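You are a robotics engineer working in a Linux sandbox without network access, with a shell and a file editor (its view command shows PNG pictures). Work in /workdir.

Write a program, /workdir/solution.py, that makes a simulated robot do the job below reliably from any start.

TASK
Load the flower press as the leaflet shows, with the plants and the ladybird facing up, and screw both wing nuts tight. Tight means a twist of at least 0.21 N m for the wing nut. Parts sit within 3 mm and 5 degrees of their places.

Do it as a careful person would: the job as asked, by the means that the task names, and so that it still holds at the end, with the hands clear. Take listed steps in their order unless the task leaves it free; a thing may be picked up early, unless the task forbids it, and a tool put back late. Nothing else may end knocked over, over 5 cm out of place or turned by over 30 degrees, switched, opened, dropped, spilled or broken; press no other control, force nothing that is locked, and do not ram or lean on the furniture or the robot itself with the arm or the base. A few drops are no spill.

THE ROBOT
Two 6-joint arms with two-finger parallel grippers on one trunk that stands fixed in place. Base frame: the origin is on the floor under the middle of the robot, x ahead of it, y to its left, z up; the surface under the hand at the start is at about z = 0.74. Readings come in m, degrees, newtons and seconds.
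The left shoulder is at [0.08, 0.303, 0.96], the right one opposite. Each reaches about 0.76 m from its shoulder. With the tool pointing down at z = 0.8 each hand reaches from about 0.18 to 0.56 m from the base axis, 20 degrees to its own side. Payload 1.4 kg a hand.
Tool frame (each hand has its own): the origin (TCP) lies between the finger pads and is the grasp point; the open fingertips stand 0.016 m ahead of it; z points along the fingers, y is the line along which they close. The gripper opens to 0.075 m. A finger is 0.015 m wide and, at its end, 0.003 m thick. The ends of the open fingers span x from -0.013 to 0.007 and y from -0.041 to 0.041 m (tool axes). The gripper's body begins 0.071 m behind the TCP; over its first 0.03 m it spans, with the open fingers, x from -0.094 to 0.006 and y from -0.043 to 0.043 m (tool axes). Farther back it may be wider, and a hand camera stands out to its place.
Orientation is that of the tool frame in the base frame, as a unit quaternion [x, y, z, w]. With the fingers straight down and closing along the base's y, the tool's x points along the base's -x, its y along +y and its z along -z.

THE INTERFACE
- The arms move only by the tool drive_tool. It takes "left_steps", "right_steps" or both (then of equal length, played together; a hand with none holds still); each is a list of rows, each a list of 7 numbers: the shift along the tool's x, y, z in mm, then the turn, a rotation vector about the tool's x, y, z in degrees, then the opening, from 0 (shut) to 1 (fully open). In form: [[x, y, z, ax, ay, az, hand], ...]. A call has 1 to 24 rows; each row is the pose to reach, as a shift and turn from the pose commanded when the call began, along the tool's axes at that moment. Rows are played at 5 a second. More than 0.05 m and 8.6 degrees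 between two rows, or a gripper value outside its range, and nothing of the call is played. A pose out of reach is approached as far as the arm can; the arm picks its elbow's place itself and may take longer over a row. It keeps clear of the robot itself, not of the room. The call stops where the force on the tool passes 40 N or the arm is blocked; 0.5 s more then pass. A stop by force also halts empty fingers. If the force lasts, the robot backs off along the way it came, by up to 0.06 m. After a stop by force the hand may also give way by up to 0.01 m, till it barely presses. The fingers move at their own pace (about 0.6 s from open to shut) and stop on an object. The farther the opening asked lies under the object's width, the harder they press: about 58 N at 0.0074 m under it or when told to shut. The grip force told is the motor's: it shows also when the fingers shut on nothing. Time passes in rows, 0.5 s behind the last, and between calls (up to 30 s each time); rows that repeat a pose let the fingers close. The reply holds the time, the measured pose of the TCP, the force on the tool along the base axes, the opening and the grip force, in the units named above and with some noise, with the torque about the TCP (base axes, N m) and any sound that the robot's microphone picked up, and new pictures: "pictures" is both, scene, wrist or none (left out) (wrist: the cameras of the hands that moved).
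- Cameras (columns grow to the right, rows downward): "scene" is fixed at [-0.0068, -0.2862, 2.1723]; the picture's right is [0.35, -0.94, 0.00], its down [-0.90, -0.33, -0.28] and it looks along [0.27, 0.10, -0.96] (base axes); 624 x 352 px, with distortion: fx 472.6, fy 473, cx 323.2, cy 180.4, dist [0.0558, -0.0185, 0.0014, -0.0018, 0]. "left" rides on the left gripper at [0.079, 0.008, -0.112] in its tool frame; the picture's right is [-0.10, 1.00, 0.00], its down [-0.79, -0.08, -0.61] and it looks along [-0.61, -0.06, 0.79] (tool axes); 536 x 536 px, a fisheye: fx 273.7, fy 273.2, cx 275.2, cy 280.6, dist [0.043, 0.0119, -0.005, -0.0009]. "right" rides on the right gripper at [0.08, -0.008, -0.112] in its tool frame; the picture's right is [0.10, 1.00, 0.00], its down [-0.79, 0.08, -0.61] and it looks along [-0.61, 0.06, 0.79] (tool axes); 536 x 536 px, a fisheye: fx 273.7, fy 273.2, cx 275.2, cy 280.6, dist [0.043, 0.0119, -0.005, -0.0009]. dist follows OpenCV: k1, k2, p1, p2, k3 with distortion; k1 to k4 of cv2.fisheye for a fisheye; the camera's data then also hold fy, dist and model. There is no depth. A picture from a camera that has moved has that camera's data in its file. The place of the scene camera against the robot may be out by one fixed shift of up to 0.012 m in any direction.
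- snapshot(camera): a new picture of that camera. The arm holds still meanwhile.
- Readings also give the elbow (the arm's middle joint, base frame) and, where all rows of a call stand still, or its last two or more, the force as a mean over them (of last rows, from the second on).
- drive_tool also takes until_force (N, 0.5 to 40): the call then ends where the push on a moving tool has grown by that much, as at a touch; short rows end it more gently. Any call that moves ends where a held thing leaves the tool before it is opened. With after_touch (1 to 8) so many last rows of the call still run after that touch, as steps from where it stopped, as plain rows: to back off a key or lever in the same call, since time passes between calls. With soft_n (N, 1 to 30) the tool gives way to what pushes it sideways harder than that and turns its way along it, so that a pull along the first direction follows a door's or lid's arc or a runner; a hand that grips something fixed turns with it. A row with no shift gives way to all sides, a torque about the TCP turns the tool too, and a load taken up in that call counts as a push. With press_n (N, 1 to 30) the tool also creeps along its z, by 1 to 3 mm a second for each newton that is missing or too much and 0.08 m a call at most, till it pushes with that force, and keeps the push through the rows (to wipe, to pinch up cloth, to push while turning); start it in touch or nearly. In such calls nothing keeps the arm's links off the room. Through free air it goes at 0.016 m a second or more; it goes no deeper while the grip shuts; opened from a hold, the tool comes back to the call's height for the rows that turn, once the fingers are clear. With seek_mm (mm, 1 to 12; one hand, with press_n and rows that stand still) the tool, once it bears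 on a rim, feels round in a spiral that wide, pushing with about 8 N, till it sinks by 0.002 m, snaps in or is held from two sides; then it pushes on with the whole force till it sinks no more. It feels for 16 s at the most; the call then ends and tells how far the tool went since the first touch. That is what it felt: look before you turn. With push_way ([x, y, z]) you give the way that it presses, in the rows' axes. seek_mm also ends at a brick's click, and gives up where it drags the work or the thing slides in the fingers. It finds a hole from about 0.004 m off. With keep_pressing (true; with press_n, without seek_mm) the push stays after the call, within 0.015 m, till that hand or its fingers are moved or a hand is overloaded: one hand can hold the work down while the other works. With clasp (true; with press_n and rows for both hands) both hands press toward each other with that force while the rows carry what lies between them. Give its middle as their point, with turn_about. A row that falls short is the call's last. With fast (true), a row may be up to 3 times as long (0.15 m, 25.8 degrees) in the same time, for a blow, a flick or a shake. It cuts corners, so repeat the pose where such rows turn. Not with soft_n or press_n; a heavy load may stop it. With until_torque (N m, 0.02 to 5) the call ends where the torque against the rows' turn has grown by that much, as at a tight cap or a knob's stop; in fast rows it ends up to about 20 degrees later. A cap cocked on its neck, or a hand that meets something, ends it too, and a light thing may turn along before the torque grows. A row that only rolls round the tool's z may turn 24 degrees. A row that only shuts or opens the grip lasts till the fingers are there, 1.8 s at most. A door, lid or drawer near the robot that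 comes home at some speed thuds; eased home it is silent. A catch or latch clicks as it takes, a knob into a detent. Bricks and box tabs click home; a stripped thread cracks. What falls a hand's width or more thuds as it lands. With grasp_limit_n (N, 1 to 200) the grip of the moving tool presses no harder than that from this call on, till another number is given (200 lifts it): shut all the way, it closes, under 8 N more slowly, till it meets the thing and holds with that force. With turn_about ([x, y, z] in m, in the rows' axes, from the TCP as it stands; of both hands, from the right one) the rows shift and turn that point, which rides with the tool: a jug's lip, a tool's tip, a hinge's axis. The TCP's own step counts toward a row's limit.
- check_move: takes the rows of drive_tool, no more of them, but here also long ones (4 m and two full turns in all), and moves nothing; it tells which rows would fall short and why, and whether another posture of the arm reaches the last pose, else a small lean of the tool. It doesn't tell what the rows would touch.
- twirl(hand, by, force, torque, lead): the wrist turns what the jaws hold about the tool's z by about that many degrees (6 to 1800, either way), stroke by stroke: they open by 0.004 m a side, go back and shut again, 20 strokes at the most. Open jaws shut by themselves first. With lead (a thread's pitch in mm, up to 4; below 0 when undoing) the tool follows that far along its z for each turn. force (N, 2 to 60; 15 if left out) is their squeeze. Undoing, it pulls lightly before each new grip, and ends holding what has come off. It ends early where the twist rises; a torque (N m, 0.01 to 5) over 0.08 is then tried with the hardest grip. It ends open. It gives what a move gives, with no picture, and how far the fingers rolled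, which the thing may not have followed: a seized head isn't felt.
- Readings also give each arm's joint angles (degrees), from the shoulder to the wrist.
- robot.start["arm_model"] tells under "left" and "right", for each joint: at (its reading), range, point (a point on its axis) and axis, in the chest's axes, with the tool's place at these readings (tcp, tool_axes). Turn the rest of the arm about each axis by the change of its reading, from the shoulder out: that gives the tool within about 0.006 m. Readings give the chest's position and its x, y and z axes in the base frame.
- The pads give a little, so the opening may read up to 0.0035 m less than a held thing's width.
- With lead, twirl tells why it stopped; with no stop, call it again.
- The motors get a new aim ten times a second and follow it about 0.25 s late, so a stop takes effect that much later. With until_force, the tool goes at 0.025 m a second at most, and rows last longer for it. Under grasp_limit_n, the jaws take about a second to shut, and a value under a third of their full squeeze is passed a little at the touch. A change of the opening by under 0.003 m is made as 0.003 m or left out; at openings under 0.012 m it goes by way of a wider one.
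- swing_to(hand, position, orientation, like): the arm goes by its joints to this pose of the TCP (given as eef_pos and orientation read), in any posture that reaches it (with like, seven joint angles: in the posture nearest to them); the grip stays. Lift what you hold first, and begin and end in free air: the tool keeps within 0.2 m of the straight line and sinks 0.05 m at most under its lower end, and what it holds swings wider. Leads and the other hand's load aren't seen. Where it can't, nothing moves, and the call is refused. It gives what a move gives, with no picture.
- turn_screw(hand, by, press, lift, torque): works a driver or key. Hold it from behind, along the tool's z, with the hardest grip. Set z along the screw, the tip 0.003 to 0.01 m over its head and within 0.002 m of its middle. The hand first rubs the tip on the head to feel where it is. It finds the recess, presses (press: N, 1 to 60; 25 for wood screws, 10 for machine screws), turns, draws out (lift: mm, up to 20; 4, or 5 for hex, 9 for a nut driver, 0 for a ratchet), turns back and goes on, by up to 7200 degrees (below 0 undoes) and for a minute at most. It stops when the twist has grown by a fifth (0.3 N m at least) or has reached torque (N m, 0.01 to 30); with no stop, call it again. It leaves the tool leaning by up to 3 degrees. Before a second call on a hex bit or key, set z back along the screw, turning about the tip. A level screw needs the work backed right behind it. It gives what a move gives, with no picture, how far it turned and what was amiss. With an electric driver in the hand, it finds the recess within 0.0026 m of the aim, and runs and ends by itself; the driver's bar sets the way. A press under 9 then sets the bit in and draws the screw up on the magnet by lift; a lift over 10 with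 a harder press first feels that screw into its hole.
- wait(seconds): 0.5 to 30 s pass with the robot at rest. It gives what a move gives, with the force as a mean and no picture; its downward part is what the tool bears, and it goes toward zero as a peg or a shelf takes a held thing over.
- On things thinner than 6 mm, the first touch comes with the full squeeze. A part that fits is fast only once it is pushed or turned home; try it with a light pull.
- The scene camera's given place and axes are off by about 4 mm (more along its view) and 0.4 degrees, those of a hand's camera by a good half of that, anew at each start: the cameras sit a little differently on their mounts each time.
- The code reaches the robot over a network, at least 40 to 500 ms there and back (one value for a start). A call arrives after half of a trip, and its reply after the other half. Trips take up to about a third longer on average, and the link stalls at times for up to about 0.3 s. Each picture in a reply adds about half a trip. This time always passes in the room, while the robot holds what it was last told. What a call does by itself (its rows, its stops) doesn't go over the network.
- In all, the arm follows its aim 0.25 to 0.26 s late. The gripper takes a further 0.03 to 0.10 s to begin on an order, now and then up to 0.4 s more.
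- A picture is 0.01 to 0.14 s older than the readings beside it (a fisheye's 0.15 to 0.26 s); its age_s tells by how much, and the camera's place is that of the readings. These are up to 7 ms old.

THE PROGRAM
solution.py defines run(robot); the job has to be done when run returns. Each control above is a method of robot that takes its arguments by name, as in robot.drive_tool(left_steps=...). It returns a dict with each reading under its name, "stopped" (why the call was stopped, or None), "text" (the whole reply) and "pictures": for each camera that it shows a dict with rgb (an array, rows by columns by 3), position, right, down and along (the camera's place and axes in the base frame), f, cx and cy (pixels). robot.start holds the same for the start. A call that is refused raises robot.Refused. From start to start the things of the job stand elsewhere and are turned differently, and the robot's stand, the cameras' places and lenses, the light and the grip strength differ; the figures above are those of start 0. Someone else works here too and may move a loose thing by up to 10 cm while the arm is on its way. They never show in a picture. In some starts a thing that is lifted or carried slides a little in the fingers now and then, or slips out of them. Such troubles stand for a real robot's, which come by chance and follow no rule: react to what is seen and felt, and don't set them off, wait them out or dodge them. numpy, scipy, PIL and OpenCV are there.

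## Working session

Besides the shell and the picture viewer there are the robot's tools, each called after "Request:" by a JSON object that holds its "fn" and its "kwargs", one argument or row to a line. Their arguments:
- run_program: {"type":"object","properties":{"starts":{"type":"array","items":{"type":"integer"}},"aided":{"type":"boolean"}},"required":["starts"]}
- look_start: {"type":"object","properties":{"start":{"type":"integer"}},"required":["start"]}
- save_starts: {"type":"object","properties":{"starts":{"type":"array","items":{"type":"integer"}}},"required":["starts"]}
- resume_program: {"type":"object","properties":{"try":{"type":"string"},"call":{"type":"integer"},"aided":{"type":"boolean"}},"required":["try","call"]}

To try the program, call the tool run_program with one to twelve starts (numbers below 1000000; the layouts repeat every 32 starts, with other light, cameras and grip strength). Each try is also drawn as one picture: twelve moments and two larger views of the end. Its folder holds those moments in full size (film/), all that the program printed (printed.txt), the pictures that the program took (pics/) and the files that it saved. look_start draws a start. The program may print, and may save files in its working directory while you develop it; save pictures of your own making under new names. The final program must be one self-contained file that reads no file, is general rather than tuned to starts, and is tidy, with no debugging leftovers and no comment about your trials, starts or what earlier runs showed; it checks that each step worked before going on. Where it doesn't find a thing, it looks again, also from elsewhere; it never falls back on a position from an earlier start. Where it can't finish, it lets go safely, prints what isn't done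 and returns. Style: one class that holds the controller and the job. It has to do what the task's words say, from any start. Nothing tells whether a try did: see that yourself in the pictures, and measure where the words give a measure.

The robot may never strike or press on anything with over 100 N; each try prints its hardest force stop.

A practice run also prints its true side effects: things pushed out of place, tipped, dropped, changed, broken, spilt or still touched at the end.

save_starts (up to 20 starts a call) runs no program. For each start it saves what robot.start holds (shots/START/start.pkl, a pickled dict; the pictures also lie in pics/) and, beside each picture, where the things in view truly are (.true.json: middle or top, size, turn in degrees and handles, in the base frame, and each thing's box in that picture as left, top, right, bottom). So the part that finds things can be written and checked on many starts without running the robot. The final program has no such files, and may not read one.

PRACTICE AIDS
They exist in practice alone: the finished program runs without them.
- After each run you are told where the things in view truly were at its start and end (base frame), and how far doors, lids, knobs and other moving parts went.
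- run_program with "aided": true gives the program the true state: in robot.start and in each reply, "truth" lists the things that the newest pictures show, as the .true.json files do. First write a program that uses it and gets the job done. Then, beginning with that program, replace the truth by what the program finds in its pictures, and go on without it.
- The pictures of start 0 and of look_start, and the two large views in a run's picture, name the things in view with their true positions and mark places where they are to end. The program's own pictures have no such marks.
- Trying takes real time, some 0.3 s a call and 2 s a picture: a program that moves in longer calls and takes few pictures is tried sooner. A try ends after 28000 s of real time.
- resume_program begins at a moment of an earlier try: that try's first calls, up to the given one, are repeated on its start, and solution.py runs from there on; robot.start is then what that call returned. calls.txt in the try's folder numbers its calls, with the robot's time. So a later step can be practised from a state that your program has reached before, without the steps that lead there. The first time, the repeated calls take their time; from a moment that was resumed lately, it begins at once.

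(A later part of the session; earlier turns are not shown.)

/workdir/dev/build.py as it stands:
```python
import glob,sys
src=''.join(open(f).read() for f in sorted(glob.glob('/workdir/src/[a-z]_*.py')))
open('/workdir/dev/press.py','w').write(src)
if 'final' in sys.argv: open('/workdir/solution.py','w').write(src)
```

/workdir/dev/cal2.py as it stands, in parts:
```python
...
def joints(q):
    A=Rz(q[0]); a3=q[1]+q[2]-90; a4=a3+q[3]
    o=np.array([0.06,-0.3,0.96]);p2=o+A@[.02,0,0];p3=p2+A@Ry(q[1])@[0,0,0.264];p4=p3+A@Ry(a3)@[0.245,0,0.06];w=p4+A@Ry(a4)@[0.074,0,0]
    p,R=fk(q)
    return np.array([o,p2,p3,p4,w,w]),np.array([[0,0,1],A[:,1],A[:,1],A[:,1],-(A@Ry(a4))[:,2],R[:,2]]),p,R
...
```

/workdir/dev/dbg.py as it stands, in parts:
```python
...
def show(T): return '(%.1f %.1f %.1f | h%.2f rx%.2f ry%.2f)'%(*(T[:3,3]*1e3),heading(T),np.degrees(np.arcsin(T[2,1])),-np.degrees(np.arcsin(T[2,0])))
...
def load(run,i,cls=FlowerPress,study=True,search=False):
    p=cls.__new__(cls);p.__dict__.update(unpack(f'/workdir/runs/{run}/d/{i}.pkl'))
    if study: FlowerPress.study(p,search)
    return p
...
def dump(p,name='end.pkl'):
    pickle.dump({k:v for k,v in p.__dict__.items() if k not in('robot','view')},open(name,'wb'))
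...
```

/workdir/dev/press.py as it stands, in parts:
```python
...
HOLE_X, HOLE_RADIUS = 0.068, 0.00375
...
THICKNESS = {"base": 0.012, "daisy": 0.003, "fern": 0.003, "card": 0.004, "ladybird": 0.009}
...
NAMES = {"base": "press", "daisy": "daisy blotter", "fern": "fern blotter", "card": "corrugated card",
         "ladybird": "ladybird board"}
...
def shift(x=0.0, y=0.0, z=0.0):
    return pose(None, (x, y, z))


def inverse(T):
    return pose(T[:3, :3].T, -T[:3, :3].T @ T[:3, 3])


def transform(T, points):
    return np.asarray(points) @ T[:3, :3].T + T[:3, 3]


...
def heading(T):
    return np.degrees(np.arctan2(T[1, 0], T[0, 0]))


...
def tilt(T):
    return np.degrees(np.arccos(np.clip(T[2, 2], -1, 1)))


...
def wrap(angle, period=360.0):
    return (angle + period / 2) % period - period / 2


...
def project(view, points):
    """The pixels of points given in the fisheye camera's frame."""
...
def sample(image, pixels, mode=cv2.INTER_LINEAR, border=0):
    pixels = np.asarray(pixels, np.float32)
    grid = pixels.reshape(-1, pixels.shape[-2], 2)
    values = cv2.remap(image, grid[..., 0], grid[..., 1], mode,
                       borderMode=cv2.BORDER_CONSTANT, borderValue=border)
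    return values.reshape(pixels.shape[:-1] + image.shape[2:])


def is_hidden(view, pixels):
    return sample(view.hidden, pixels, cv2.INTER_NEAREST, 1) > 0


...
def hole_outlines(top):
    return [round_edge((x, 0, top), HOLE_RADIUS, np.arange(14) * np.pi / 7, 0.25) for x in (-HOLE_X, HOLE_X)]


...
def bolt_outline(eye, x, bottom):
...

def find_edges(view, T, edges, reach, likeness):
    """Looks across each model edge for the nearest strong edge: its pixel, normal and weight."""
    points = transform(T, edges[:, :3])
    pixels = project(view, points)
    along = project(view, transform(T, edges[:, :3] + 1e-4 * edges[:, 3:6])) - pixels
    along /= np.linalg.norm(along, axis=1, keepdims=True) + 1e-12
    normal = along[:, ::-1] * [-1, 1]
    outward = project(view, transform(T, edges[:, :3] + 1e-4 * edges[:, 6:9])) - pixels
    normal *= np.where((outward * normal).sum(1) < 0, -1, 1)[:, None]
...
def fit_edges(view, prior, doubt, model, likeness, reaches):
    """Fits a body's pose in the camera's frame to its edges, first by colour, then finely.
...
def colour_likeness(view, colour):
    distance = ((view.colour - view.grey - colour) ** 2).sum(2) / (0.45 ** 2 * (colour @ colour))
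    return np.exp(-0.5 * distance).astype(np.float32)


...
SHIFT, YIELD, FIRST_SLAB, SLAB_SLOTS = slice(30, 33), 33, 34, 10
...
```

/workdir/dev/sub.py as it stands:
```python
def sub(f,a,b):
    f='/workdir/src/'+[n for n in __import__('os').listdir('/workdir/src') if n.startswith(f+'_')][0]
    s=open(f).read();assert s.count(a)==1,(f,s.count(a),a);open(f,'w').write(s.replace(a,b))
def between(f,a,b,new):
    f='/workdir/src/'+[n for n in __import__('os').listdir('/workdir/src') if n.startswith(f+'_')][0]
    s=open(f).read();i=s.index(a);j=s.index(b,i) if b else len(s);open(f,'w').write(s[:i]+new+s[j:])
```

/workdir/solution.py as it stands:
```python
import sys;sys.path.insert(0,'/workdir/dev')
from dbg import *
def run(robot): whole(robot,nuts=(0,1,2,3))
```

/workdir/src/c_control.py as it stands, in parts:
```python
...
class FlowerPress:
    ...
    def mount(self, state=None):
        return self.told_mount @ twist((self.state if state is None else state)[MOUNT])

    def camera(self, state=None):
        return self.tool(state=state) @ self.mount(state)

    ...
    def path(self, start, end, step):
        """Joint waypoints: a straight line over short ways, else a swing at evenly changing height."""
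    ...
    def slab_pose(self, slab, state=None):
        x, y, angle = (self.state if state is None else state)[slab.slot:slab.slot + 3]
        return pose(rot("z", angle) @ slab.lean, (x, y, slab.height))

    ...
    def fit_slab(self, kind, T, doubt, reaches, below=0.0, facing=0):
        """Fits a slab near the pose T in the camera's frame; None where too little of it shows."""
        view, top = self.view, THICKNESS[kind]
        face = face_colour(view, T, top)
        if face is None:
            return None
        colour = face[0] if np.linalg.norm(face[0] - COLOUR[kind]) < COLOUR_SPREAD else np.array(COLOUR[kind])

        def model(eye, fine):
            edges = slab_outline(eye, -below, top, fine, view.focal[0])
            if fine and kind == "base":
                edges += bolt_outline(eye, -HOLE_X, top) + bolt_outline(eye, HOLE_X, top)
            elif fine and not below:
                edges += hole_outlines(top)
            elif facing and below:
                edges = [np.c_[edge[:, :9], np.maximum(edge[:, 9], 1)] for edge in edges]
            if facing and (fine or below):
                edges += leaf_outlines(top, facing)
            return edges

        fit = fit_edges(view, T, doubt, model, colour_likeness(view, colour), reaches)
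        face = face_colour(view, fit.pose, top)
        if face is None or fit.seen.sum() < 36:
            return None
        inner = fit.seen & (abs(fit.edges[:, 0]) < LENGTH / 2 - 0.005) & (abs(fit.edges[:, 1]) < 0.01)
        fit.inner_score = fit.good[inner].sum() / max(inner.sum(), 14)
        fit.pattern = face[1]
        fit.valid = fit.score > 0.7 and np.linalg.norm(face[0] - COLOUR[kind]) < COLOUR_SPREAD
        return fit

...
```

```bash
cd /workdir && cut -c1-200 runs/042_start159/log.txt | sed -n 30,126p | grep -v "^   off"; python dev/cs.py "042s159:68-77" 4 0,0,536,536 0.75; ls runs/042_start159/d | wc -l
```

```text
PIC 17 c 86 t218 base:N card:T(1.00,2) fern:T(0.99,0) lady:T(0.99,4) dais:T(0.96,-1) B 577 -285 -178
< thread_sheet 100 True
PIC 18 c 103 t249 base:T(1.00,3) card:T(1.00,2) fern:T(0.96,1) lady:T(0.96,1) B 577 -285 -178
< sits_on_press 103 True
< load_sheet 103 None
> load_sheet 103 card
   pick card (546.7 -520.3 752.0 | h95.33 rx0.00 ry-0.00) flat along 7 lean -10
PIC 19 c 105 t255 base:N card:T(0.93,7) fern:T(0.99,2) B 577 -285 -178
< pick_sheet 109 True
PIC 20 c 111 t271 base:T(1.00,1) fern:T(0.97,4) card:T(0.95,-1) B 577 -285 -178
PIC 21 c 113 t277 base:N fern:T(0.99,3) lady:T(0.98,3) card:T(0.96,-1) B 577 -285 -178
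< thread_sheet 124 True
PIC 22 c 127 t303 base:T(0.90,4) fern:T(0.99,1) lady:T(0.97,1) B 577 -285 -178
< sits_on_press 127 True
< load_sheet 127 None
> load_sheet 127 fern
   slide fern (636.8 -511.7 752.0 | h95.41 rx0.00 ry-0.00) flat by [-92.59  -8.77] 0.045 0
PIC 23 c 129 t310 base:N fern:T(0.78,10) B 577 -285 -178
PIC 24 c 136 t328 base:T(0.98,5) fern:T(0.94,9) nut:T(0.88,80) B 572 -288 -179
   pick fern (568.4 -515.8 752.0 | h95.21 rx0.00 ry-0.00) flat along 9 lean -20
PIC 25 c 138 t335 base:N fern:T(0.94,13) B 574 -287 -178
< pick_sheet 144 True
PIC 26 c 146 t353 base:T(1.00,4) fern:T(0.94,-1) B 572 -287 -179
PIC 27 c 148 t359 base:N lady:T(0.98,4) fern:T(0.91,-1) B 573 -286 -179
PIC 28 c 159 t381 base:T(0.97,3) lady:T(0.96,4) nut:T(0.86,82) fern:T(0.92,-1) B 573 -286 -178
PIC 29 c 161 t386 base:N lady:T(0.95,4) fern:T(0.96,-1) B 573 -286 -178
PIC 30 c 175 t414 base:T(0.98,2) fern:T(0.93,-1) B 572 -286 -178
PIC 31 c 177 t420 base:N lady:T(0.96,1) fern:T(0.94,-1) B 572 -286 -178
PIC 32 c 186 t440 base:T(0.98,2) lady:T(0.97,4) nut:T(0.87,80) fern:T(0.85,-1) B 573 -286 -178
PIC 33 c 188 t446 base:N lady:T(0.97,4) fern:T(0.95,-1) B 573 -286 -178
PIC 34 c 199 t468 base:T(0.97,2) fern:T(0.94,-1) B 573 -286 -178
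PIC 35 c 201 t474 base:N lady:T(0.96,1) fern:T(0.91,-1) B 573 -286 -178
PIC 36 c 213 t499 base:T(0.98,1) lady:T(0.97,9) nut:T(0.89,80) fern:T(0.91,-1) B 574 -285 -178
PIC 37 c 215 t504 base:N lady:T(0.99,2) fern:T(0.91,-1) B 574 -285 -178
PIC 38 c 227 t529 base:T(1.00,5) fern:T(0.95,-1) B 573 -285 -179
PIC 39 c 229 t535 base:N lady:T(0.99,0) fern:T(0.96,-1) B 573 -286 -179
PIC 40 c 243 t563 base:T(0.97,2) lady:T(0.97,7) nut:T(0.93,80) fern:T(0.93,-1) B 574 -285 -178
PIC 41 c 245 t568 base:N lady:T(0.97,1) fern:T(0.97,-1) B 574 -285 -178
PIC 42 c 259 t595 base:T(0.97,5) fern:T(0.92,-1) B 573 -285 -179
PIC 43 c 261 t601 base:N lady:T(0.99,0) fern:T(0.88,-1) B 573 -285 -179
PIC 44 c 273 t626 base:T(1.00,1) lady:T(0.97,6) nut:T(0.96,80) fern:T(0.86,-1) B 574 -285 -178
PIC 45 c 275 t632 base:N lady:T(0.96,2) fern:T(0.92,-1) B 574 -285 -178
PIC 46 c 292 t664 base:T(0.97,4) fern:T(0.93,-1) B 573 -285 -179
PIC 47 c 294 t670 base:N lady:T(0.97,1) fern:T(0.92,-1) B 573 -285 -179
PIC 48 c 305 t692 base:T(0.95,3) lady:T(0.97,8) nut:T(0.92,80) fern:T(0.88,-1) B 574 -285 -178
PIC 49 c 307 t698 base:N lady:T(0.96,1) fern:T(0.91,-1) B 574 -285 -178
< thread_sheet 318 False
> put_away 318
   low lean -26 miss 1.1 1.7 6.1 
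PIC 50 c 327 t744 base:T(0.98,8) card:T(1.00,6) fern:T(1.00,8) nut:T(0.89,71) B 575 -286 -179
< put_away 327 None
PIC 51 c 329 t750 base:T(0.98,3) nut:T(1.00,85) B 581 -282 -177
   pick fern (423.6 -477.1 740.0 | h-89.47 rx0.00 ry-0.00) flat along -7 lean -10
PIC 52 c 331 t757 base:N card:T(1.00,11) fern:T(0.99,21) B 580 -282 -177
   low lean -10 miss 1.0 0.3 3.6 
< pick_sheet 338 True
PIC 53 c 340 t778 base:T(1.00,5) fern:T(0.98,-1) B 579 -282 -177
PIC 54 c 342 t783 base:N lady:T(0.98,9) fern:T(0.94,-1) B 579 -283 -177
PIC 55 c 359 t816 base:T(0.98,2) lady:T(0.97,5) nut:T(0.89,80) fern:T(0.95,-1) B 578 -284 -178
PIC 56 c 361 t822 base:N lady:T(0.97,1) fern:T(0.94,-1) B 578 -284 -178
PIC 57 c 375 t849 base:T(1.00,1) fern:T(0.95,-1) B 578 -283 -178
PIC 58 c 377 t855 base:N lady:T(0.96,3) fern:T(0.96,-1) B 578 -284 -178
PIC 59 c 388 t877 base:T(0.97,1) lady:T(0.94,2) nut:T(0.89,79) fern:T(0.99,-1) B 578 -284 -178
PIC 60 c 390 t882 base:N lady:T(0.97,1) fern:T(0.95,-1) B 578 -284 -178
< thread_sheet 403 True
PIC 61 c 406 t913 base:T(1.00,3) lady:T(0.97,2) B 579 -285 -178
< sits_on_press 406 True
< load_sheet 406 None
> load_sheet 406 card
   pick card (416.7 -298.7 740.0 | h-89.72 rx0.00 ry-0.00) flat along -7 lean -10
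PIC 62 c 409 t921 base:T(1.00,8) card:T(0.98,14) B 578 -286 -178
   low lean -10 miss 0.5 1.1 3.3 
< pick_sheet 416 True
PIC 63 c 418 t942 base:T(1.00,12) lady:T(0.98,3) nut:T(0.91,79) card:T(0.93,-1) B 579 -285 -178
PIC 64 c 420 t948 base:N lady:T(0.97,5) card:T(0.94,-1) B 579 -285 -178
< thread_sheet 428 True
PIC 65 c 431 t968 base:T(0.93,5) lady:T(0.96,1) B 576 -286 -178
< sits_on_press 431 True
< load_sheet 431 None
> load_sheet 431 ladybird
   slide ladybird (682.5 19.1 752.0 | h115.21 rx0.00 ry-0.00) flat by [-61.52 -28.97] 0.0 4
PIC 66 c 434 t981 base:N lady:T(1.00,2) B 576 -286 -178
PIC 67 c 445 t1008 base:N lady:T(0.94,0) B 576 -286 -178
   slide ladybird (645.5 -0.7 752.0 | h103.54 rx0.00 ry-0.00) flat by [-66.11 -15.93] 0.0 0
PIC 68 c 447 t1016 base:N lady:T(0.99,3) B 576 -286 -178
PIC 69 c 455 t1037 base:N lady:T(0.93,3) B 576 -286 -178
   slide ladybird (600.1 -11.2 752.0 | h97.42 rx0.00 ry-0.00) flat by [-22.81  -2.97] 0.045 0
PIC 70 c 457 t1044 base:N lady:T(0.81,14) B 576 -286 -178
PIC 71 c 465 t1061 base:N lady:T(0.93,3) B 576 -286 -178
> put_away 465
< put_away 467 None
    nut (421.9 -145.9 747.1 | h178.9 tilt 92.9 roll 7.3) True 0
    nut (579.5 -375.8 746.7 | h-75.8 tilt 89.7 roll -1.5) True 0
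    base (575.7 -285.8 740.0 | h-177.74 rx0.00 ry-0.00)
    ladybird (589.0 -10.9 752.0 | h96.79 rx0.00 ry-0.00)
   mount [ 0.24  0.02  0.19 -2.02 -0.15  3.52] +- [ 0.08  0.17  0.22  0.61  0.52  0.56] shift [ 32.45   5.20   3.74] yield 12.0 lag [-0.35 -1.53 -1.14 -1.08 -0.49 -0.52] [ 0.17  1.20  0.45  0.85  0.41
142
```

View /workdir/view/a.jpg

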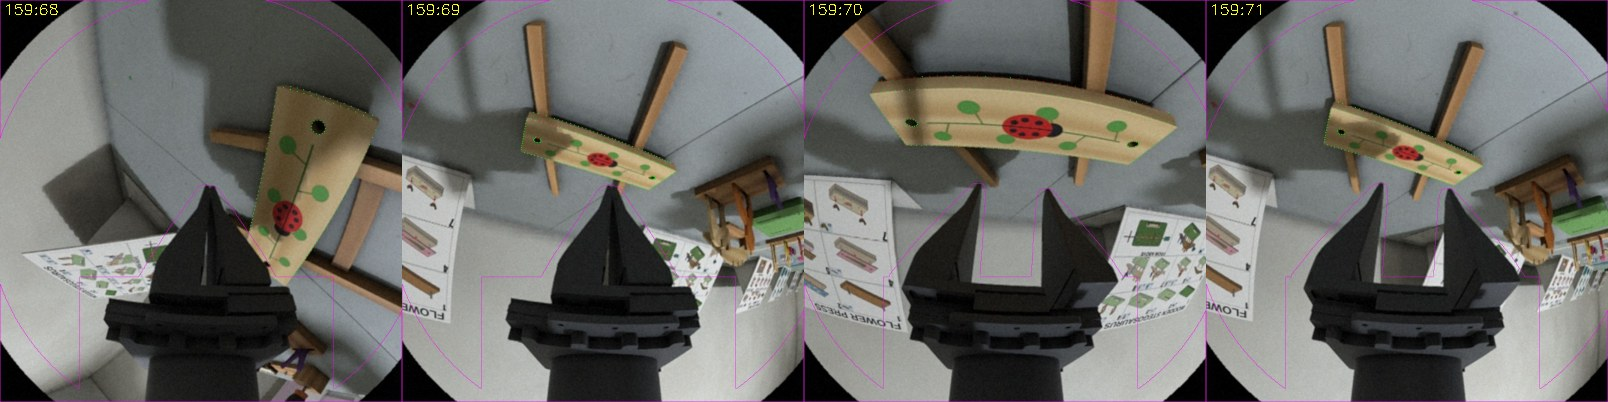

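```bash
cd /workdir && cat > dev/u2.py <<'E'
import sys;sys.path.insert(0,'/workdir/dev')
from dbg import *
run=sys.argv[1]
base=None
for i in range(int(sys.argv[2]),int(sys.argv[3])+1):
    p=load(run,i);r=p.reply
    L={t['name']:t for t in r['truth']}
    base=L.get('flower press base',base)
    if p.held is None or p.held.kind=='nut' or base is None: continue
    S=p.camera()@p.held.in_camera;B=p.slab_pose(p.base)
    c=[t for t in r['truth'] if t['name']==NAMES[p.held.kind]]
    if not c: continue
    t=min(c,key=lambda t:np.linalg.norm(np.array(t['centre'])-S[:3,3]))
    mid=transform(S,[0,0,THICKNESS[p.held.kind]/2])
    e=(mid-np.array(t['centre']))*1e3;eb=(B[:2,3]-base['centre'][:2])*1e3
    print(i,'sheet err',e,'yaw %.1f'%wrap(heading(S)-t['yaw'],180),'tilt %.1f/%s'%(tilt(S),t.get('tilt')),'base err',eb,'%.1f'%wrap(heading(B)-base['yaw'],180),'rel',e[:2]-eb,'q3 %.1f'%p.joints[2],'shift',p.state[SHIFT]*1e3,'%.1f'%p.state[YIELD])
E
python dev/u2.py 042_start159 13 65
```

```text
14 sheet err [ 2.65  2.79 -0.41] yaw 0.2 tilt 1.2/1 base err [ 2.85  3.02] 0.4 rel [-0.20 -0.23] q3 48.1 shift [ 30.29   4.59   3.37] 11.4
15 sheet err [ 2.86  3.24 -0.03] yaw 0.4 tilt 0.6/1 base err [ 2.77  2.99] 0.4 rel [ 0.09  0.25] q3 52.2 shift [ 30.48   4.36   3.28] 11.4
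16 sheet err [ 2.36  3.71  0.02] yaw -0.1 tilt 0.6/1 base err [ 2.84  3.01] 0.2 rel [-0.48  0.70] q3 43.3 shift [ 30.31   4.65   3.39] 11.4
17 sheet err [ 3.51  2.97 -0.66] yaw 0.5 tilt 0.3/0 base err [ 2.81  3.00] 0.2 rel [ 0.70 -0.03] q3 50.0 shift [ 30.57   4.66   3.44] 11.5
20 sheet err [ 4.18  3.46 -1.06] yaw 0.6 tilt 1.1/1 base err [ 3.02  2.58] 0.2 rel [ 1.16  0.87] q3 47.4 shift [ 30.15   4.35   3.29] 11.3
21 sheet err [ 3.03  3.67 -0.05] yaw -0.3 tilt 0.4/0 base err [ 3.03  2.63] 0.1 rel [-0.01  1.04] q3 49.4 shift [ 30.27   4.34   3.18] 11.3
26 sheet err [ 3.95  2.14 -1.30] yaw 0.0 tilt 1.0/1 base err [-1.61  0.64] -0.9 rel [ 5.56  1.50] q3 78.4 shift [ 31.78   4.31   4.48] 11.9
27 sheet err [ 4.45  4.24 -0.49] yaw 0.2 tilt 0.5/1 base err [-1.16  1.61] -0.8 rel [ 5.62  2.63] q3 80.4 shift [ 32.04   4.34   4.73] 12.0
28 sheet err [ 3.63  2.47 -0.30] yaw 0.3 tilt 0.5/1 base err [-1.40  2.24] 0.0 rel [ 5.03  0.22] q3 77.4 shift [ 32.24   4.32   4.90] 12.1
29 sheet err [ 4.99  1.90  0.41] yaw 0.3 tilt 0.2/0 base err [-1.40  2.26] 0.0 rel [ 6.39 -0.36] q3 80.9 shift [ 32.33   4.32   5.02] 12.2
30 sheet err [ 3.73  2.78 -1.63] yaw -0.1 tilt 1.0/1 base err [-1.72  1.81] -0.3 rel [ 5.45  0.97] q3 77.7 shift [ 32.51   4.44   5.21] 12.3
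31 sheet err [ 5.23  3.82 -0.42] yaw 0.3 tilt 0.2/0 base err [-1.54  1.95] -0.3 rel [ 6.77  1.87] q3 82.7 shift [ 32.54   4.42   5.27] 12.3
32 sheet err [ 3.60  1.97 -0.65] yaw -0.3 tilt 0.5/0 base err [-2.49  2.38] 0.1 rel [ 6.10 -0.41] q3 80.5 shift [ 32.56   4.38   5.28] 12.3
33 sheet err [ 4.31  1.73  0.26] yaw 0.4 tilt 0.2/1 base err [-2.49  2.41] 0.1 rel [ 6.80 -0.68] q3 83.3 shift [ 32.62   4.39   5.35] 12.3
34 sheet err [ 4.63  2.80 -1.61] yaw 0.3 tilt 0.7/0 base err [-2.46  1.76] -0.4 rel [ 7.09  1.03] q3 79.9 shift [ 32.70   4.44   5.47] 12.3
35 sheet err [ 4.67  3.42 -0.28] yaw 0.2 tilt 0.2/0 base err [-2.31  1.80] -0.3 rel [ 6.98  1.62] q3 85.2 shift [ 32.71   4.38   5.47] 12.3
36 sheet err [ 3.39  2.24 -0.14] yaw -0.2 tilt 0.6/0 base err [-1.18  2.58] -0.2 rel [ 4.57 -0.34] q3 82.5 shift [ 32.52   4.31   5.31] 12.2
37 sheet err [ 3.96  2.40  0.49] yaw 0.1 tilt 0.2/0 base err [-1.15  2.59] -0.2 rel [ 5.11 -0.19] q3 84.8 shift [ 32.54   4.35   5.36] 12.2
38 sheet err [ 4.77  2.28 -0.51] yaw -0.1 tilt 0.6/0 base err [-2.29  2.52] -0.7 rel [ 7.06 -0.24] q3 82.4 shift [ 32.84   4.25   5.58] 12.3
39 sheet err [ 4.14  2.41 -0.08] yaw -0.0 tilt 0.4/0 base err [-2.29  2.48] -0.7 rel [ 6.43 -0.07] q3 86.9 shift [ 32.83   4.25   5.56] 12.3
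40 sheet err [ 3.32  2.10 -0.23] yaw 0.3 tilt 0.7/0 base err [-0.89  3.03] -0.2 rel [ 4.21 -0.93] q3 84.5 shift [ 32.63   4.21   5.34] 12.2
41 sheet err [ 3.44  1.66  0.02] yaw 0.2 tilt 0.3/1 base err [-0.88  3.04] -0.2 rel [ 4.32 -1.38] q3 87.2 shift [ 32.67   4.23   5.35] 12.2
42 sheet err [ 4.64  2.71  0.16] yaw -0.3 tilt 0.6/1 base err [-1.98  2.70] -0.7 rel [ 6.61  0.01] q3 83.9 shift [ 32.93   4.15   5.54] 12.2
43 sheet err [ 3.87  3.64  0.34] yaw -0.1 tilt 0.1/0 base err [-2.07  2.70] -0.7 rel [ 5.94  0.94] q3 87.8 shift [ 32.94   4.16   5.53] 12.3
44 sheet err [ 4.16  2.49 -0.90] yaw 0.4 tilt 0.8/0 base err [-1.12  3.11] -0.3 rel [ 5.28 -0.62] q3 85.9 shift [ 32.80   4.19   5.43] 12.2
45 sheet err [ 3.59  1.83  0.51] yaw 0.0 tilt 0.3/1 base err [-1.10  3.13] -0.3 rel [ 4.70 -1.30] q3 89.6 shift [ 32.86   4.21   5.45] 12.2
46 sheet err [ 4.19  2.50 -0.02] yaw -0.3 tilt 0.7/1 base err [-2.18  2.90] -0.5 rel [ 6.37 -0.39] q3 86.6 shift [ 33.03   4.14   5.60] 12.3
47 sheet err [ 4.39  2.50  0.09] yaw 0.0 tilt 0.1/0 base err [-2.28  2.79] -0.6 rel [ 6.67 -0.30] q3 89.8 shift [ 33.02   4.14   5.58] 12.3
48 sheet err [ 3.22  1.72 -0.58] yaw -0.5 tilt 0.8/0 base err [-2.00  3.12] -0.0 rel [ 5.22 -1.40] q3 87.9 shift [ 32.84   4.20   5.38] 12.2
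49 sheet err [ 3.76  1.44 -0.05] yaw 0.3 tilt 0.6/1 base err [-1.99  3.14] -0.0 rel [ 5.75 -1.70] q3 90.0 shift [ 32.88   4.21   5.39] 12.2
53 sheet err [ 5.57  5.31  1.66] yaw 0.4 tilt 1.4/1 base err [ 3.08  5.80] 0.8 rel [ 2.49 -0.49] q3 43.4 shift [ 33.35   3.90   4.19] 12.2
54 sheet err [ 5.06  3.64 -0.83] yaw 0.3 tilt 0.3/0 base err [ 2.85  4.87] 0.7 rel [ 2.20 -1.23] q3 48.5 shift [ 33.33   4.07   4.10] 12.2
55 sheet err [ 4.84  3.24 -0.83] yaw -0.2 tilt 0.7/0 base err [ 1.77  3.83] 0.3 rel [ 3.07 -0.59] q3 40.2 shift [ 33.51   3.99   4.38] 12.3
56 sheet err [ 4.61  2.84 -0.04] yaw -0.2 tilt 0.5/1 base err [ 1.74  3.81] 0.3 rel [ 2.88 -0.97] q3 46.6 shift [ 33.53   4.02   4.35] 12.3
57 sheet err [ 5.34  5.18  0.19] yaw 0.2 tilt 0.3/0 base err [ 1.64  4.52] 0.3 rel [ 3.70  0.67] q3 39.1 shift [ 33.52   4.10   4.38] 12.3
58 sheet err [ 4.82  2.77  0.19] yaw -0.2 tilt 0.2/0 base err [ 1.76  4.26] 0.3 rel [ 3.06 -1.49] q3 45.8 shift [ 33.47   4.13   4.34] 12.3
59 sheet err [ 4.16  2.80 -0.21] yaw 0.2 tilt 0.5/0 base err [ 1.54  3.62] 0.0 rel [ 2.62 -0.82] q3 40.6 shift [ 33.54   4.08   4.43] 12.3
60 sheet err [ 4.56  3.08 -0.60] yaw 0.5 tilt 0.7/1 base err [ 1.51  3.58] 0.0 rel [ 3.04 -0.50] q3 45.6 shift [ 33.56   4.11   4.40] 12.3
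63 sheet err [ 4.05  2.53 -0.30] yaw 0.0 tilt 0.5/0 base err [ 3.82  2.63] 0.5 rel [ 0.23 -0.10] q3 45.4 shift [ 32.86   4.70   3.97] 12.1
64 sheet err [ 3.90  1.72 -0.92] yaw -0.1 tilt 0.3/0 base err [ 3.82  2.68] 0.5 rel [ 0.08 -0.96] q3 51.5 shift [ 32.79   4.67   3.97] 12.1
```

```bash
cd /workdir && python dev/cs.py "042s159:22,24,26,28,53,55" 3 0,0,536,400 1.25
```

```text
(no output)
```

View /workdir/view/a.jpg

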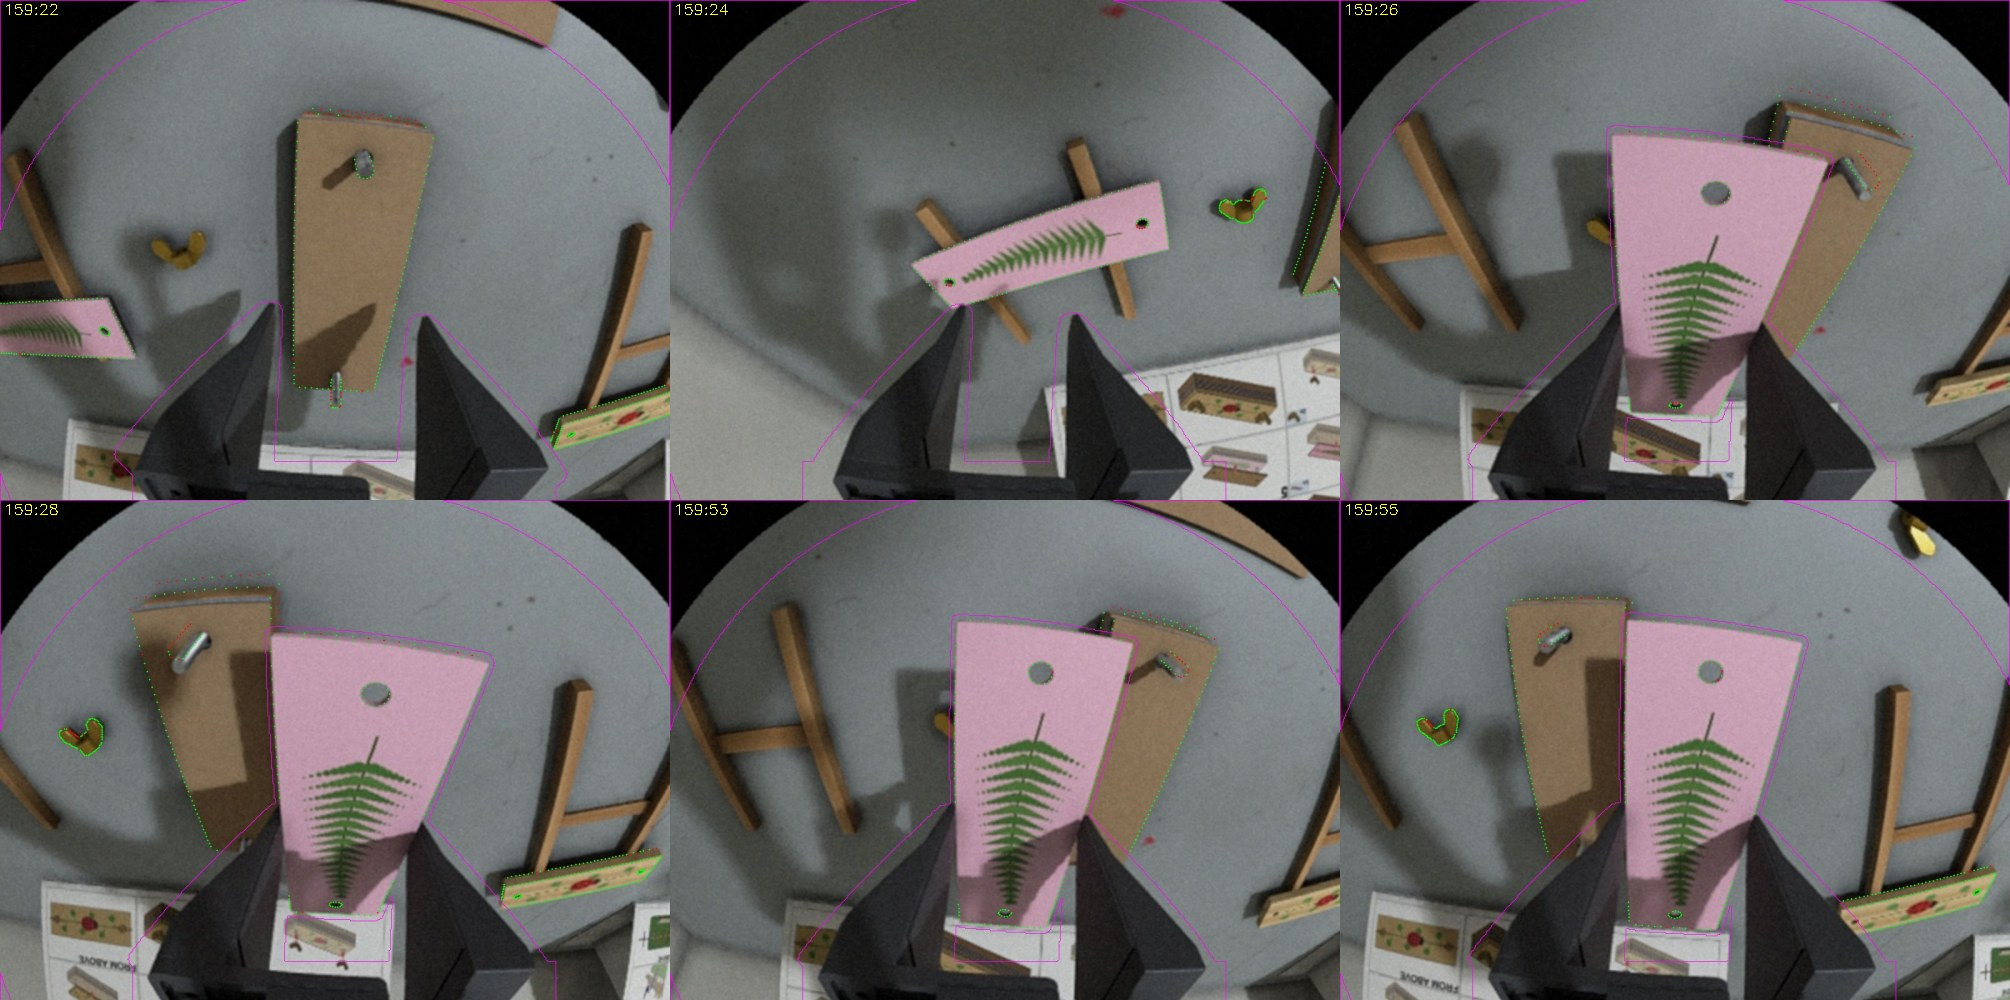

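```bash
cd /workdir && ls runs | tail -62 | tr '\n' ' '; cat > dev/u3.py <<'E'
import sys,re,glob
for d in sorted(sum([glob.glob('/workdir/runs/%s_start*'%r) for r in sys.argv[1:]],[])):
    L=open(d+'/log.txt').read().split('\n');out=[];n=0;kind=''
    for l in L:
        if l.startswith('> load_sheet'): kind=l.split()[3][:4]
        if l.startswith('< pick_sheet'): n=0;first=None
        if l.startswith('PIC'):
            n+=1
            if n==1: first=l.split()[1]
        if l.startswith('< thread_sheet'): out.append('%s@%s:%d%s'%(kind,first,n//2,'' if 'True' in l else 'F'))
        if l.startswith('< sits_on') and 'False' in l: out.append('NOTSIT')
    print(d.split('/')[-1],*out)
E
python dev/u3.py 036 037 038 039 040 041 042
```

```text
024_start0 025_start0 026_start0 027_start0 028_start0 029_start0 030_start0 031_start39 031_start40 031_start41 031_start50 032_start39 033_start39 034_start31 035_start31 035_start40 036_start64 036_start65 036_start66 036_start67 036_start68 036_start69 036_start70 036_start71 036_start72 036_start74 036_start75 036_start76 037_start77 037_start78 037_start79 037_start80 037_start81 037_start82 037_start83 037_start84 037_start85 037_start86 038_start100 038_start101 038_start105 038_start114 038_start127 038_start87 038_start91 038_start96 038_start97 038_start98 038_start99 039_start114 040_start87 041_start87 042_start128 042_start129 042_start130 042_start131 042_start135 042_start137 042_start150 042_start151 042_start156 042_start159 036_start64 dais@11:1 card@15:1 fern@19:1 card@23:1 lady@27:1
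036_start65 dais@17:1 card@21:1 fern@25:1 card@29:1 lady@33:1
036_start66 dais@7:2 card@14:1 fern@20:2 card@26:2 lady@32:1
036_start67 dais@7:1 card@11:1 fern@15:1 card@19:1 lady@23:2
036_start68 dais@7:1 card@11:1 fern@15:1 card@19:1 lady@23:1
036_start69 dais@7:1 card@11:2 fern@17:1 card@21:2 lady@29:1
036_start70 dais@7:1 card@11:1 fern@15:1 card@19:2 lady@25:1
036_start71 dais@7:1 card@11:6 fern@27:1 card@31:2 lady@37:1
036_start72 dais@7:2 card@13:4 fern@25:1 card@29:1 lady@33:2
036_start74 dais@8:0F
036_start75 dais@9:1 card@13:1 fern@17:1 card@21:1 lady@25:1
036_start76 dais@9:1 card@13:1 fern@19:4 card@29:1 lady@35:0F lady@38:1
037_start77 dais@15:1 card@19:1 fern@23:1 card@27:1 lady@31:1
037_start78 dais@17:2 card@23:4 fern@33:2 card@39:1 lady@45:1
037_start79 dais@7:1 card@11:1 fern@15:2 card@21:1 lady@27:1
037_start80 dais@15:1 card@19:2 fern@25:1 card@29:1 lady@33:1
037_start81 dais@15:2 card@21:1 fern@25:1 card@29:1 lady@37:1
037_start82 dais@7:1 card@11:2 fern@19:2 card@25:8F
037_start83 dais@7:1 card@11:1 fern@15:2 card@21:3 lady@31:1
037_start84 dais@8:1 card@12:1 fern@18:1 card@22:1 lady@28:1
037_start85 dais@7:1 card@11:1 fern@17:1 card@21:1 lady@25:1
037_start86 dais@7:1 card@11:1 fern@27:1 card@31:1 lady@37:1
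038_start100 dais@7:0F dais@26:1 card@30:0F NOTSIT card@35:1 fern@39:0F fern@42:1
038_start101 dais@11:0F dais@14:1 card@18:0F card@20:3 fern@28:1 card@34:2 lady@42:0F lady@50:1
038_start105 dais@9:2 card@15:1 fern@19:12F fern@46:1 card@50:1 lady@60:2
038_start114 dais@7:1 card@11:1 fern@17:2 NOTSIT fern@32:1 card@36:1 lady@40:1
038_start127 dais@13:1 card@17:1 fern@23:12F fern@50:3 card@58:2 lady@76:1
038_start87 dais@7:1 card@11:1 fern@15:1 card@19:1 lady@23:1
038_start91 dais@9:1 card@13:2 fern@19:1 card@24:2 lady@32:1
038_start96 dais@17:0F dais@20:1 card@24:0F card@26:1 fern@30:0F fern@35:1 card@43:1 lady@47:0F lady@52:2
038_start97 dais@17:0F dais@22:1 card@26:0F card@28:1 fern@34:0F NOTSIT fern@55:1 card@59:1 lady@63:0F lady@68:1
038_start98 dais@7:0F dais@10:1 card@14:0F card@16:1 fern@22:0F fern@25:6 card@46:3 lady@54:0F lady@68:1
038_start99 dais@7:0F dais@10:1 card@14:1 fern@18:0F fern@21:0F fern@24:1 card@28:0F card@31:1 lady@35:0F lady@38:1
039_start114
040_start87
041_start87
042_start128 dais@11:1 card@15:1 fern@19:1 card@23:1 lady@27:1
042_start129 dais@17:1 card@21:1 fern@25:1 card@29:1 lady@33:1
042_start130 dais@7:1 card@12:2 fern@20:10 card@42:1 lady@46:1
042_start131 dais@7:1 card@11:1 fern@15:1 card@19:1 lady@23:1
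042_start135 dais@7:1 card@11:1 fern@17:3 card@25:1 lady@29:1
042_start137 dais@13:1F NOTSIT dais@22:1 card@26:1 fern@30:1 card@34:1 lady@44:1
042_start150 dais@7:1 card@11:1 fern@21:1 card@25:1 lady@33:1
042_start151 dais@7:2 card@13:1 fern@17:1 card@21:1 lady@25:1 NOTSIT lady@49:0F
042_start156 dais@10:2 card@16:1 fern@20:1 card@24:1 lady@28:1
042_start159 dais@14:2 card@20:1 fern@26:12F fern@53:4 card@63:1
```

```bash
cd /workdir && cat > dev/u4.py <<'E'
# relative error of press against held sheet in all sighting pictures
import sys,glob;sys.path.insert(0,'/workdir/dev')
from dbg import *
from multiprocessing import Pool
cv2.setNumThreads(1)
def items():
    out=[]
    for d in sorted(sum([glob.glob('/workdir/runs/%s_start*'%r) for r in('036','037','038','042')],[])):
        L=open(d+'/log.txt').read().split('\n');on=False
        for l in L:
            if l.startswith('< pick_sheet'): on=True
            if l.startswith('< thread_sheet') or l.startswith('< carry'): on=False
            if on and l.startswith('PIC') and 'base:N' not in l: out.append((d.split('/')[-1],int(l.split()[1])))
    return out
def one(a):
    run,i=a
    try: p=load(run,i,search=False)
    except Exception as e: return None
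    r=p.reply
    if 'truth' not in r or p.held is None or p.held.kind=='nut' or not p.held.seen: return None
    L={t['name']:t for t in r['truth']};base=L.get('flower press base')
    c=[t for t in r['truth'] if t['name']==NAMES[p.held.kind]]
    if base is None or not c: return None
    S=p.camera()@p.held.in_camera;B=p.slab_pose(p.base)
    t=min(c,key=lambda t:np.linalg.norm(np.array(t['centre'])-S[:3,3]))
    e=(transform(S,[0,0,THICKNESS[p.held.kind]/2])-np.array(t['centre']))[:2]-(B[:2,3]-base['centre'][:2])
    f=p.base.fit
    return run,i,len(p.stack),e@B[:2,:2]*1e3,p.base.seen,(f.score,f.inner_score) if f else (0,0)
if __name__=='__main__':
    R=[r for r in Pool(2).map(one,items(),8) if r]
    pickle.dump(R,open('/tmp/u4_%s.pkl'%sys.argv[1],'wb'))
    for k in range(5):
        Q=[r for r in R if r[2]==k and r[4]];E=np.array([r[3] for r in Q])
        print(k,len(Q),'unseen',sum(r[2]==k and not r[4] for r in R),'median abs',np.median(abs(E),0),'90%',np.percentile(abs(E),90,axis=0),'>2mm',(abs(E)>2).sum(0),'inner',np.percentile([r[5][1] for r in Q],[5,25,50]))
    for r in R:
        if abs(r[3]).max()>2.2 or not r[4]: print(r[0][:3]+'s'+r[0][9:],r[1],r[2],r[3],r[4],'%.2f %.2f'%r[5],end=' | ')
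E
time OMP_NUM_THREADS=1 python dev/u4.py old
```

```text
0 38 unseen 1 median abs [ 0.52  0.44] 90% [ 1.35  0.82] >2mm [ 1  0] inner [ 0.77  0.91  1.00]
1 40 unseen 0 median abs [ 0.76  0.36] 90% [ 1.54  1.03] >2mm [ 1  1] inner [ 0.81  0.88  0.94]
2 92 unseen 0 median abs [ 1.84  0.57] 90% [ 6.39  1.32] >2mm [ 45   0] inner [ 0.36  0.47  0.59]
3 44 unseen 0 median abs [ 0.61  0.56] 90% [ 1.66  1.39] >2mm [ 2  1] inner [ 0.53  0.68  0.84]
4 29 unseen 0 median abs [ 0.74  0.44] 90% [ 2.04  0.92] >2mm [ 4  0] inner [ 0.51  0.73  0.87]
037s84 28 4 [ 2.57  0.07] True 0.99 0.76 | 038s105 19 2 [-2.45 -0.09] True 1.00 0.17 | 038s105 21 2 [-3.95 -1.96] True 0.95 0.43 | 038s105 23 2 [-5.83 -0.21] True 1.00 0.43 | 038s105 25 2 [-4.80 -1.25] True 0.98 0.43 | 038s105 27 2 [-5.50 -1.10] True 0.98 0.48 | 038s105 29 2 [-4.83 -1.33] True 0.98 0.35 | 038s105 31 2 [-5.86 -0.03] True 0.98 0.43 | 038s105 33 2 [-6.40  0.10] True 0.98 0.43 | 038s105 35 2 [-5.81  0.55] True 0.98 0.43 | 038s105 37 2 [-5.98 -1.08] True 0.96 0.13 | 038s105 39 2 [-6.03  0.63] True 0.98 0.48 | 038s105 41 2 [-4.68 -0.66] True 0.96 0.43 | 038s127 13 0 [-2.60 -0.43] True 0.99 0.96 | 038s127 17 1 [ 2.65 -0.25] True 1.00 1.00 | 038s127 25 2 [-7.96 -0.59] True 1.00 0.52 | 038s127 27 2 [-4.06 -1.33] True 0.98 0.52 | 038s127 29 2 [-8.61 -0.09] True 0.98 0.39 | 038s127 31 2 [-4.25 -1.12] True 0.98 0.39 | 038s127 33 2 [-8.48  0.38] True 1.00 0.43 | 038s127 35 2 [-4.24 -0.77] True 0.98 0.48 | 038s127 37 2 [-9.15  0.79] True 1.00 0.48 | 038s127 39 2 [-3.63 -0.59] True 0.98 0.61 | 038s127 41 2 [-7.61  0.25] True 1.00 0.48 | 038s127 43 2 [-2.79 -0.20] True 0.98 0.48 | 038s127 45 2 [-9.54  0.78] True 0.97 0.75 | 038s127 52 2 [-5.42 -0.05] True 1.00 0.53 | 038s127 58 3 [ 3.82 -0.71] True 1.00 0.95 | 038s127 60 3 [-3.81  0.60] True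 1.00 0.94 | 038s127 76 4 [-2.38 -0.44] True 1.00 0.93 | 042s130 7 0 [ 2.02  0.45] False 0.91 0.91 | 042s135 19 2 [-3.08  0.91] True 1.00 0.63 | 042s159 26 2 [-5.59 -1.39] True 1.00 0.52 | 042s159 28 2 [-5.03 -0.04] True 0.97 0.52 | 042s159 30 2 [-5.47 -0.81] True 0.98 0.39 | 042s159 32 2 [-6.08  0.64] True 0.98 0.43 | 042s159 34 2 [-7.12 -0.83] True 0.97 0.48 | 042s159 36 2 [-4.56  0.49] True 0.98 0.48 | 042s159 38 2 [-7.05  0.39] True 1.00 0.43 | 042s159 40 2 [-4.18  1.06] True 0.97 0.57 | 042s159 42 2 [-6.61  0.14] True 0.97 0.43 | 042s159 44 2 [-5.26  0.78] True 1.00 0.57 | 042s159 46 2 [-6.36  0.56] True 0.97 0.65 | 042s159 48 2 [-5.17  1.58] True 0.95 0.46 | 042s159 53 2 [-2.47  0.61] True 1.00 0.48 | 042s159 55 2 [-3.04  0.71] True 0.98 0.47 | 042s159 57 2 [-3.72 -0.52] True 1.00 0.52 | 042s159 59 2 [-2.59  0.91] True 0.97 0.47 | 
real	1m11.799s
user	2m16.231s
sys	0m0.810s
```

```bash
cd /workdir && cat > /tmp/e1.py <<'E'
import sys;sys.path.insert(0,'/workdir/dev')
from sub import *
sub('c','''        fit = fit_edges(view, T, doubt, model, colour_likeness(view, colour), reaches)
''','''        likeness = colour_likeness(view, colour)
        fit = fit_edges(view, T, doubt, model, likeness, reaches)
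        slide = slide_to_bolts(view, fit.pose @ shift(z=-below), below + top, likeness) if below and not facing else 0
        if abs(slide) > 0.0012:
            fit = fit_edges(view, fit.pose @ shift(slide), doubt, model, None, ())
''')
sub('b','''def find_edges(view''','''def slide_to_bolts(view, T, top, likeness):
    """How far along its length a press at T must slide for its bolts to cover what isn't of the top sheet's colour."""
    eye, slides = inverse(T)[:3, 3], np.arange(-20, 21) * 0.0005
    edges = np.concatenate(bolt_outline(eye, -HOLE_X, top) + bolt_outline(eye, HOLE_X, top) + hole_outlines(top))
    points = edges[:, :3] + slides[:, None, None] * [1, 0, 0]
    inner, outer = (project(view, transform(T, points + step * edges[:, 6:9])) for step in (-0.0015, 0.0015))
    seen = ~is_hidden(view, inner) & ~is_hidden(view, outer)
    contrast = ((sample(likeness, outer) - sample(likeness, inner)) * seen).sum(1)
    return slides[contrast.argmax()] if contrast.max() > max(contrast[20] + 1.5, 5) else 0


def find_edges(view''')
E
python /tmp/e1.py && python dev/build.py && time OMP_NUM_THREADS=1 python dev/u4.py new
```

```text
0 38 unseen 1 median abs [ 0.52  0.44] 90% [ 1.35  0.82] >2mm [ 1  0] inner [ 0.77  0.91  1.00]
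1 40 unseen 0 median abs [ 0.76  0.36] 90% [ 1.54  1.03] >2mm [ 1  1] inner [ 0.81  0.88  0.94]
2 92 unseen 0 median abs [ 1.08  0.55] 90% [ 2.46  1.57] >2mm [ 15   1] inner [ 0.71  0.90  0.95]
3 44 unseen 0 median abs [ 0.61  0.56] 90% [ 1.66  1.39] >2mm [ 2  1] inner [ 0.53  0.68  0.84]
4 29 unseen 0 median abs [ 0.74  0.44] 90% [ 1.91  0.92] >2mm [ 3  0] inner [ 0.58  0.76  0.87]
037s84 28 4 [ 2.57  0.07] True 0.99 0.76 | 038s127 13 0 [-2.60 -0.43] True 0.99 0.96 | 038s127 17 1 [ 2.65 -0.25] True 1.00 1.00 | 038s127 25 2 [-3.82 -0.02] True 1.00 0.96 | 038s127 27 2 [ 0.35 -2.28] True 1.00 0.96 | 038s127 29 2 [-4.82  0.36] True 0.99 0.96 | 038s127 33 2 [-4.66  0.85] True 0.97 1.00 | 038s127 37 2 [-5.07  1.12] True 1.00 1.00 | 038s127 41 2 [-4.64  0.91] True 1.00 1.00 | 038s127 45 2 [-5.19  1.45] True 0.93 1.00 | 038s127 52 2 [-3.40  0.44] True 1.00 0.89 | 038s127 58 3 [ 3.82 -0.71] True 1.00 0.95 | 038s127 60 3 [-3.81  0.60] True 1.00 0.94 | 038s127 76 4 [-2.38 -0.44] True 1.00 0.93 | 042s130 7 0 [ 2.02  0.45] False 0.91 0.91 | 042s159 34 2 [-3.23 -1.98] True 1.00 0.96 | 042s159 44 2 [-2.50  0.48] True 1.00 0.91 | 042s159 48 2 [-2.49  1.23] True 1.00 1.00 | 
real	1m13.351s
user	2m22.125s
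sys	0m1.656s
```

```bash
cd /workdir && cat > /tmp/t1.py <<'E'
import sys;sys.path.insert(0,'/workdir/dev')
from dbg import *
for run,idx in (('038_start127',(13,17,23,25,29,50,52,58,60,76)),('042_start159',(26,34,44,53)),('037_start84',(28,))):
  for i in idx:
    p=load(run,i);r=p.reply
    L={t['name']:t for t in r['truth']};base=L.get('flower press base')
    c=[t for t in r['truth'] if t['name']==NAMES[p.held.kind]]
    S=p.camera()@p.held.in_camera
    t=min(c,key=lambda t:np.linalg.norm(np.array(t['centre'])-S[:3,3]))
    out=[]
    for B in (p.slab_pose(p.base),p.camera()@p.base.fit.pose):
        out.append((transform(S,[0,0,THICKNESS[p.held.kind]/2])-np.array(t['centre']))[:2]*1e3-1e3*(B[:2,3]-base['centre'][:2]))
    print(run,i,*out,'z %.1f'%(1e3*B[2,3]),'surprise %.0f'%p.base.fit.surprise,'q3 %.0f'%p.joints[2],show(p.mount()@p.held.in_camera),'%.2f %.2f'%(p.held.fit.score,p.held.fit.inner_score))
E
python /tmp/t1.py
```

```text
038_start127 13 [ 2.60  0.38] [ 2.87  0.57] z 739.8 surprise 7 q3 52 (-7.8 -0.1 8.9 | h0.27 rx-0.31 ry9.38) 0.93 0.89
038_start127 17 [-2.65  0.27] [-2.69  0.27] z 739.4 surprise 2 q3 49 (-5.5 0.3 8.3 | h-179.85 rx0.49 ry-9.61) 0.97 0.89
038_start127 23 [-1.87  1.60] [-2.92  0.76] z 737.7 surprise 7 q3 78 (-6.1 0.3 8.6 | h-179.74 rx0.62 ry-19.41) 0.96 0.96
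038_start127 25 [ 3.82 -0.03] [ 3.31 -0.15] z 740.4 surprise 3 q3 78 (-6.0 0.2 8.4 | h-179.75 rx0.58 ry-19.48) 0.95 1.00
038_start127 29 [ 4.81 -0.45] [ 3.81 -0.56] z 740.5 surprise 8 q3 80 (-3.9 0.2 14.2 | h-179.73 rx0.76 ry-20.82) 0.98 0.93
038_start127 50 [-0.50  1.77] [-1.74  0.71] z 739.5 surprise 13 q3 49 (-4.0 0.2 8.7 | h-179.91 rx0.43 ry-9.87) 0.97 0.89
038_start127 52 [ 3.39 -0.46] [ 2.93 -0.38] z 740.1 surprise 6 q3 49 (-4.0 0.2 8.2 | h-179.90 rx2.27 ry-9.50) 0.90 0.86
038_start127 58 [-3.81  0.74] [-3.88 -0.04] z 740.5 surprise 6 q3 42 (-4.0 0.3 18.7 | h-179.84 rx0.46 ry-10.14) 0.86 0.89
038_start127 60 [ 3.81 -0.63] [ 3.44 -0.30] z 739.0 surprise 1 q3 46 (-4.2 0.3 19.5 | h-179.87 rx-0.24 ry-9.92) 0.94 0.89
038_start127 76 [ 2.39  0.41] [ 2.12  0.14] z 740.1 surprise 5 q3 45 (-4.9 0.8 10.5 | h0.10 rx2.79 ry9.56) 0.93 0.79
042_start159 26 [ 1.39  2.00] [ 0.18  0.76] z 738.0 surprise 3 q3 78 (-3.4 0.8 9.6 | h0.43 rx-1.52 ry19.49) 0.94 0.89
042_start159 34 [ 3.16  2.09] [ 1.59  0.29] z 737.4 surprise 14 q3 80 (-3.6 0.7 9.2 | h0.44 rx-1.39 ry21.68) 0.94 0.93
042_start159 44 [ 2.51 -0.41] [ 1.95 -0.47] z 740.0 surprise 12 q3 86 (-3.7 0.7 8.8 | h0.49 rx-1.51 ry24.71) 0.86 0.96
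042_start159 53 [ 0.73  0.21] [ 0.46  0.01] z 739.6 surprise 0 q3 43 (-4.1 0.8 18.5 | h-179.56 rx-0.20 ry-9.28) 0.98 0.93
037_start84 28 [ 1.84 -1.80] [ 1.28 -2.80] z 740.6 surprise 2 q3 75 (-6.6 0.5 12.8 | h-0.15 rx-0.05 ry19.96) 0.95 0.88
```

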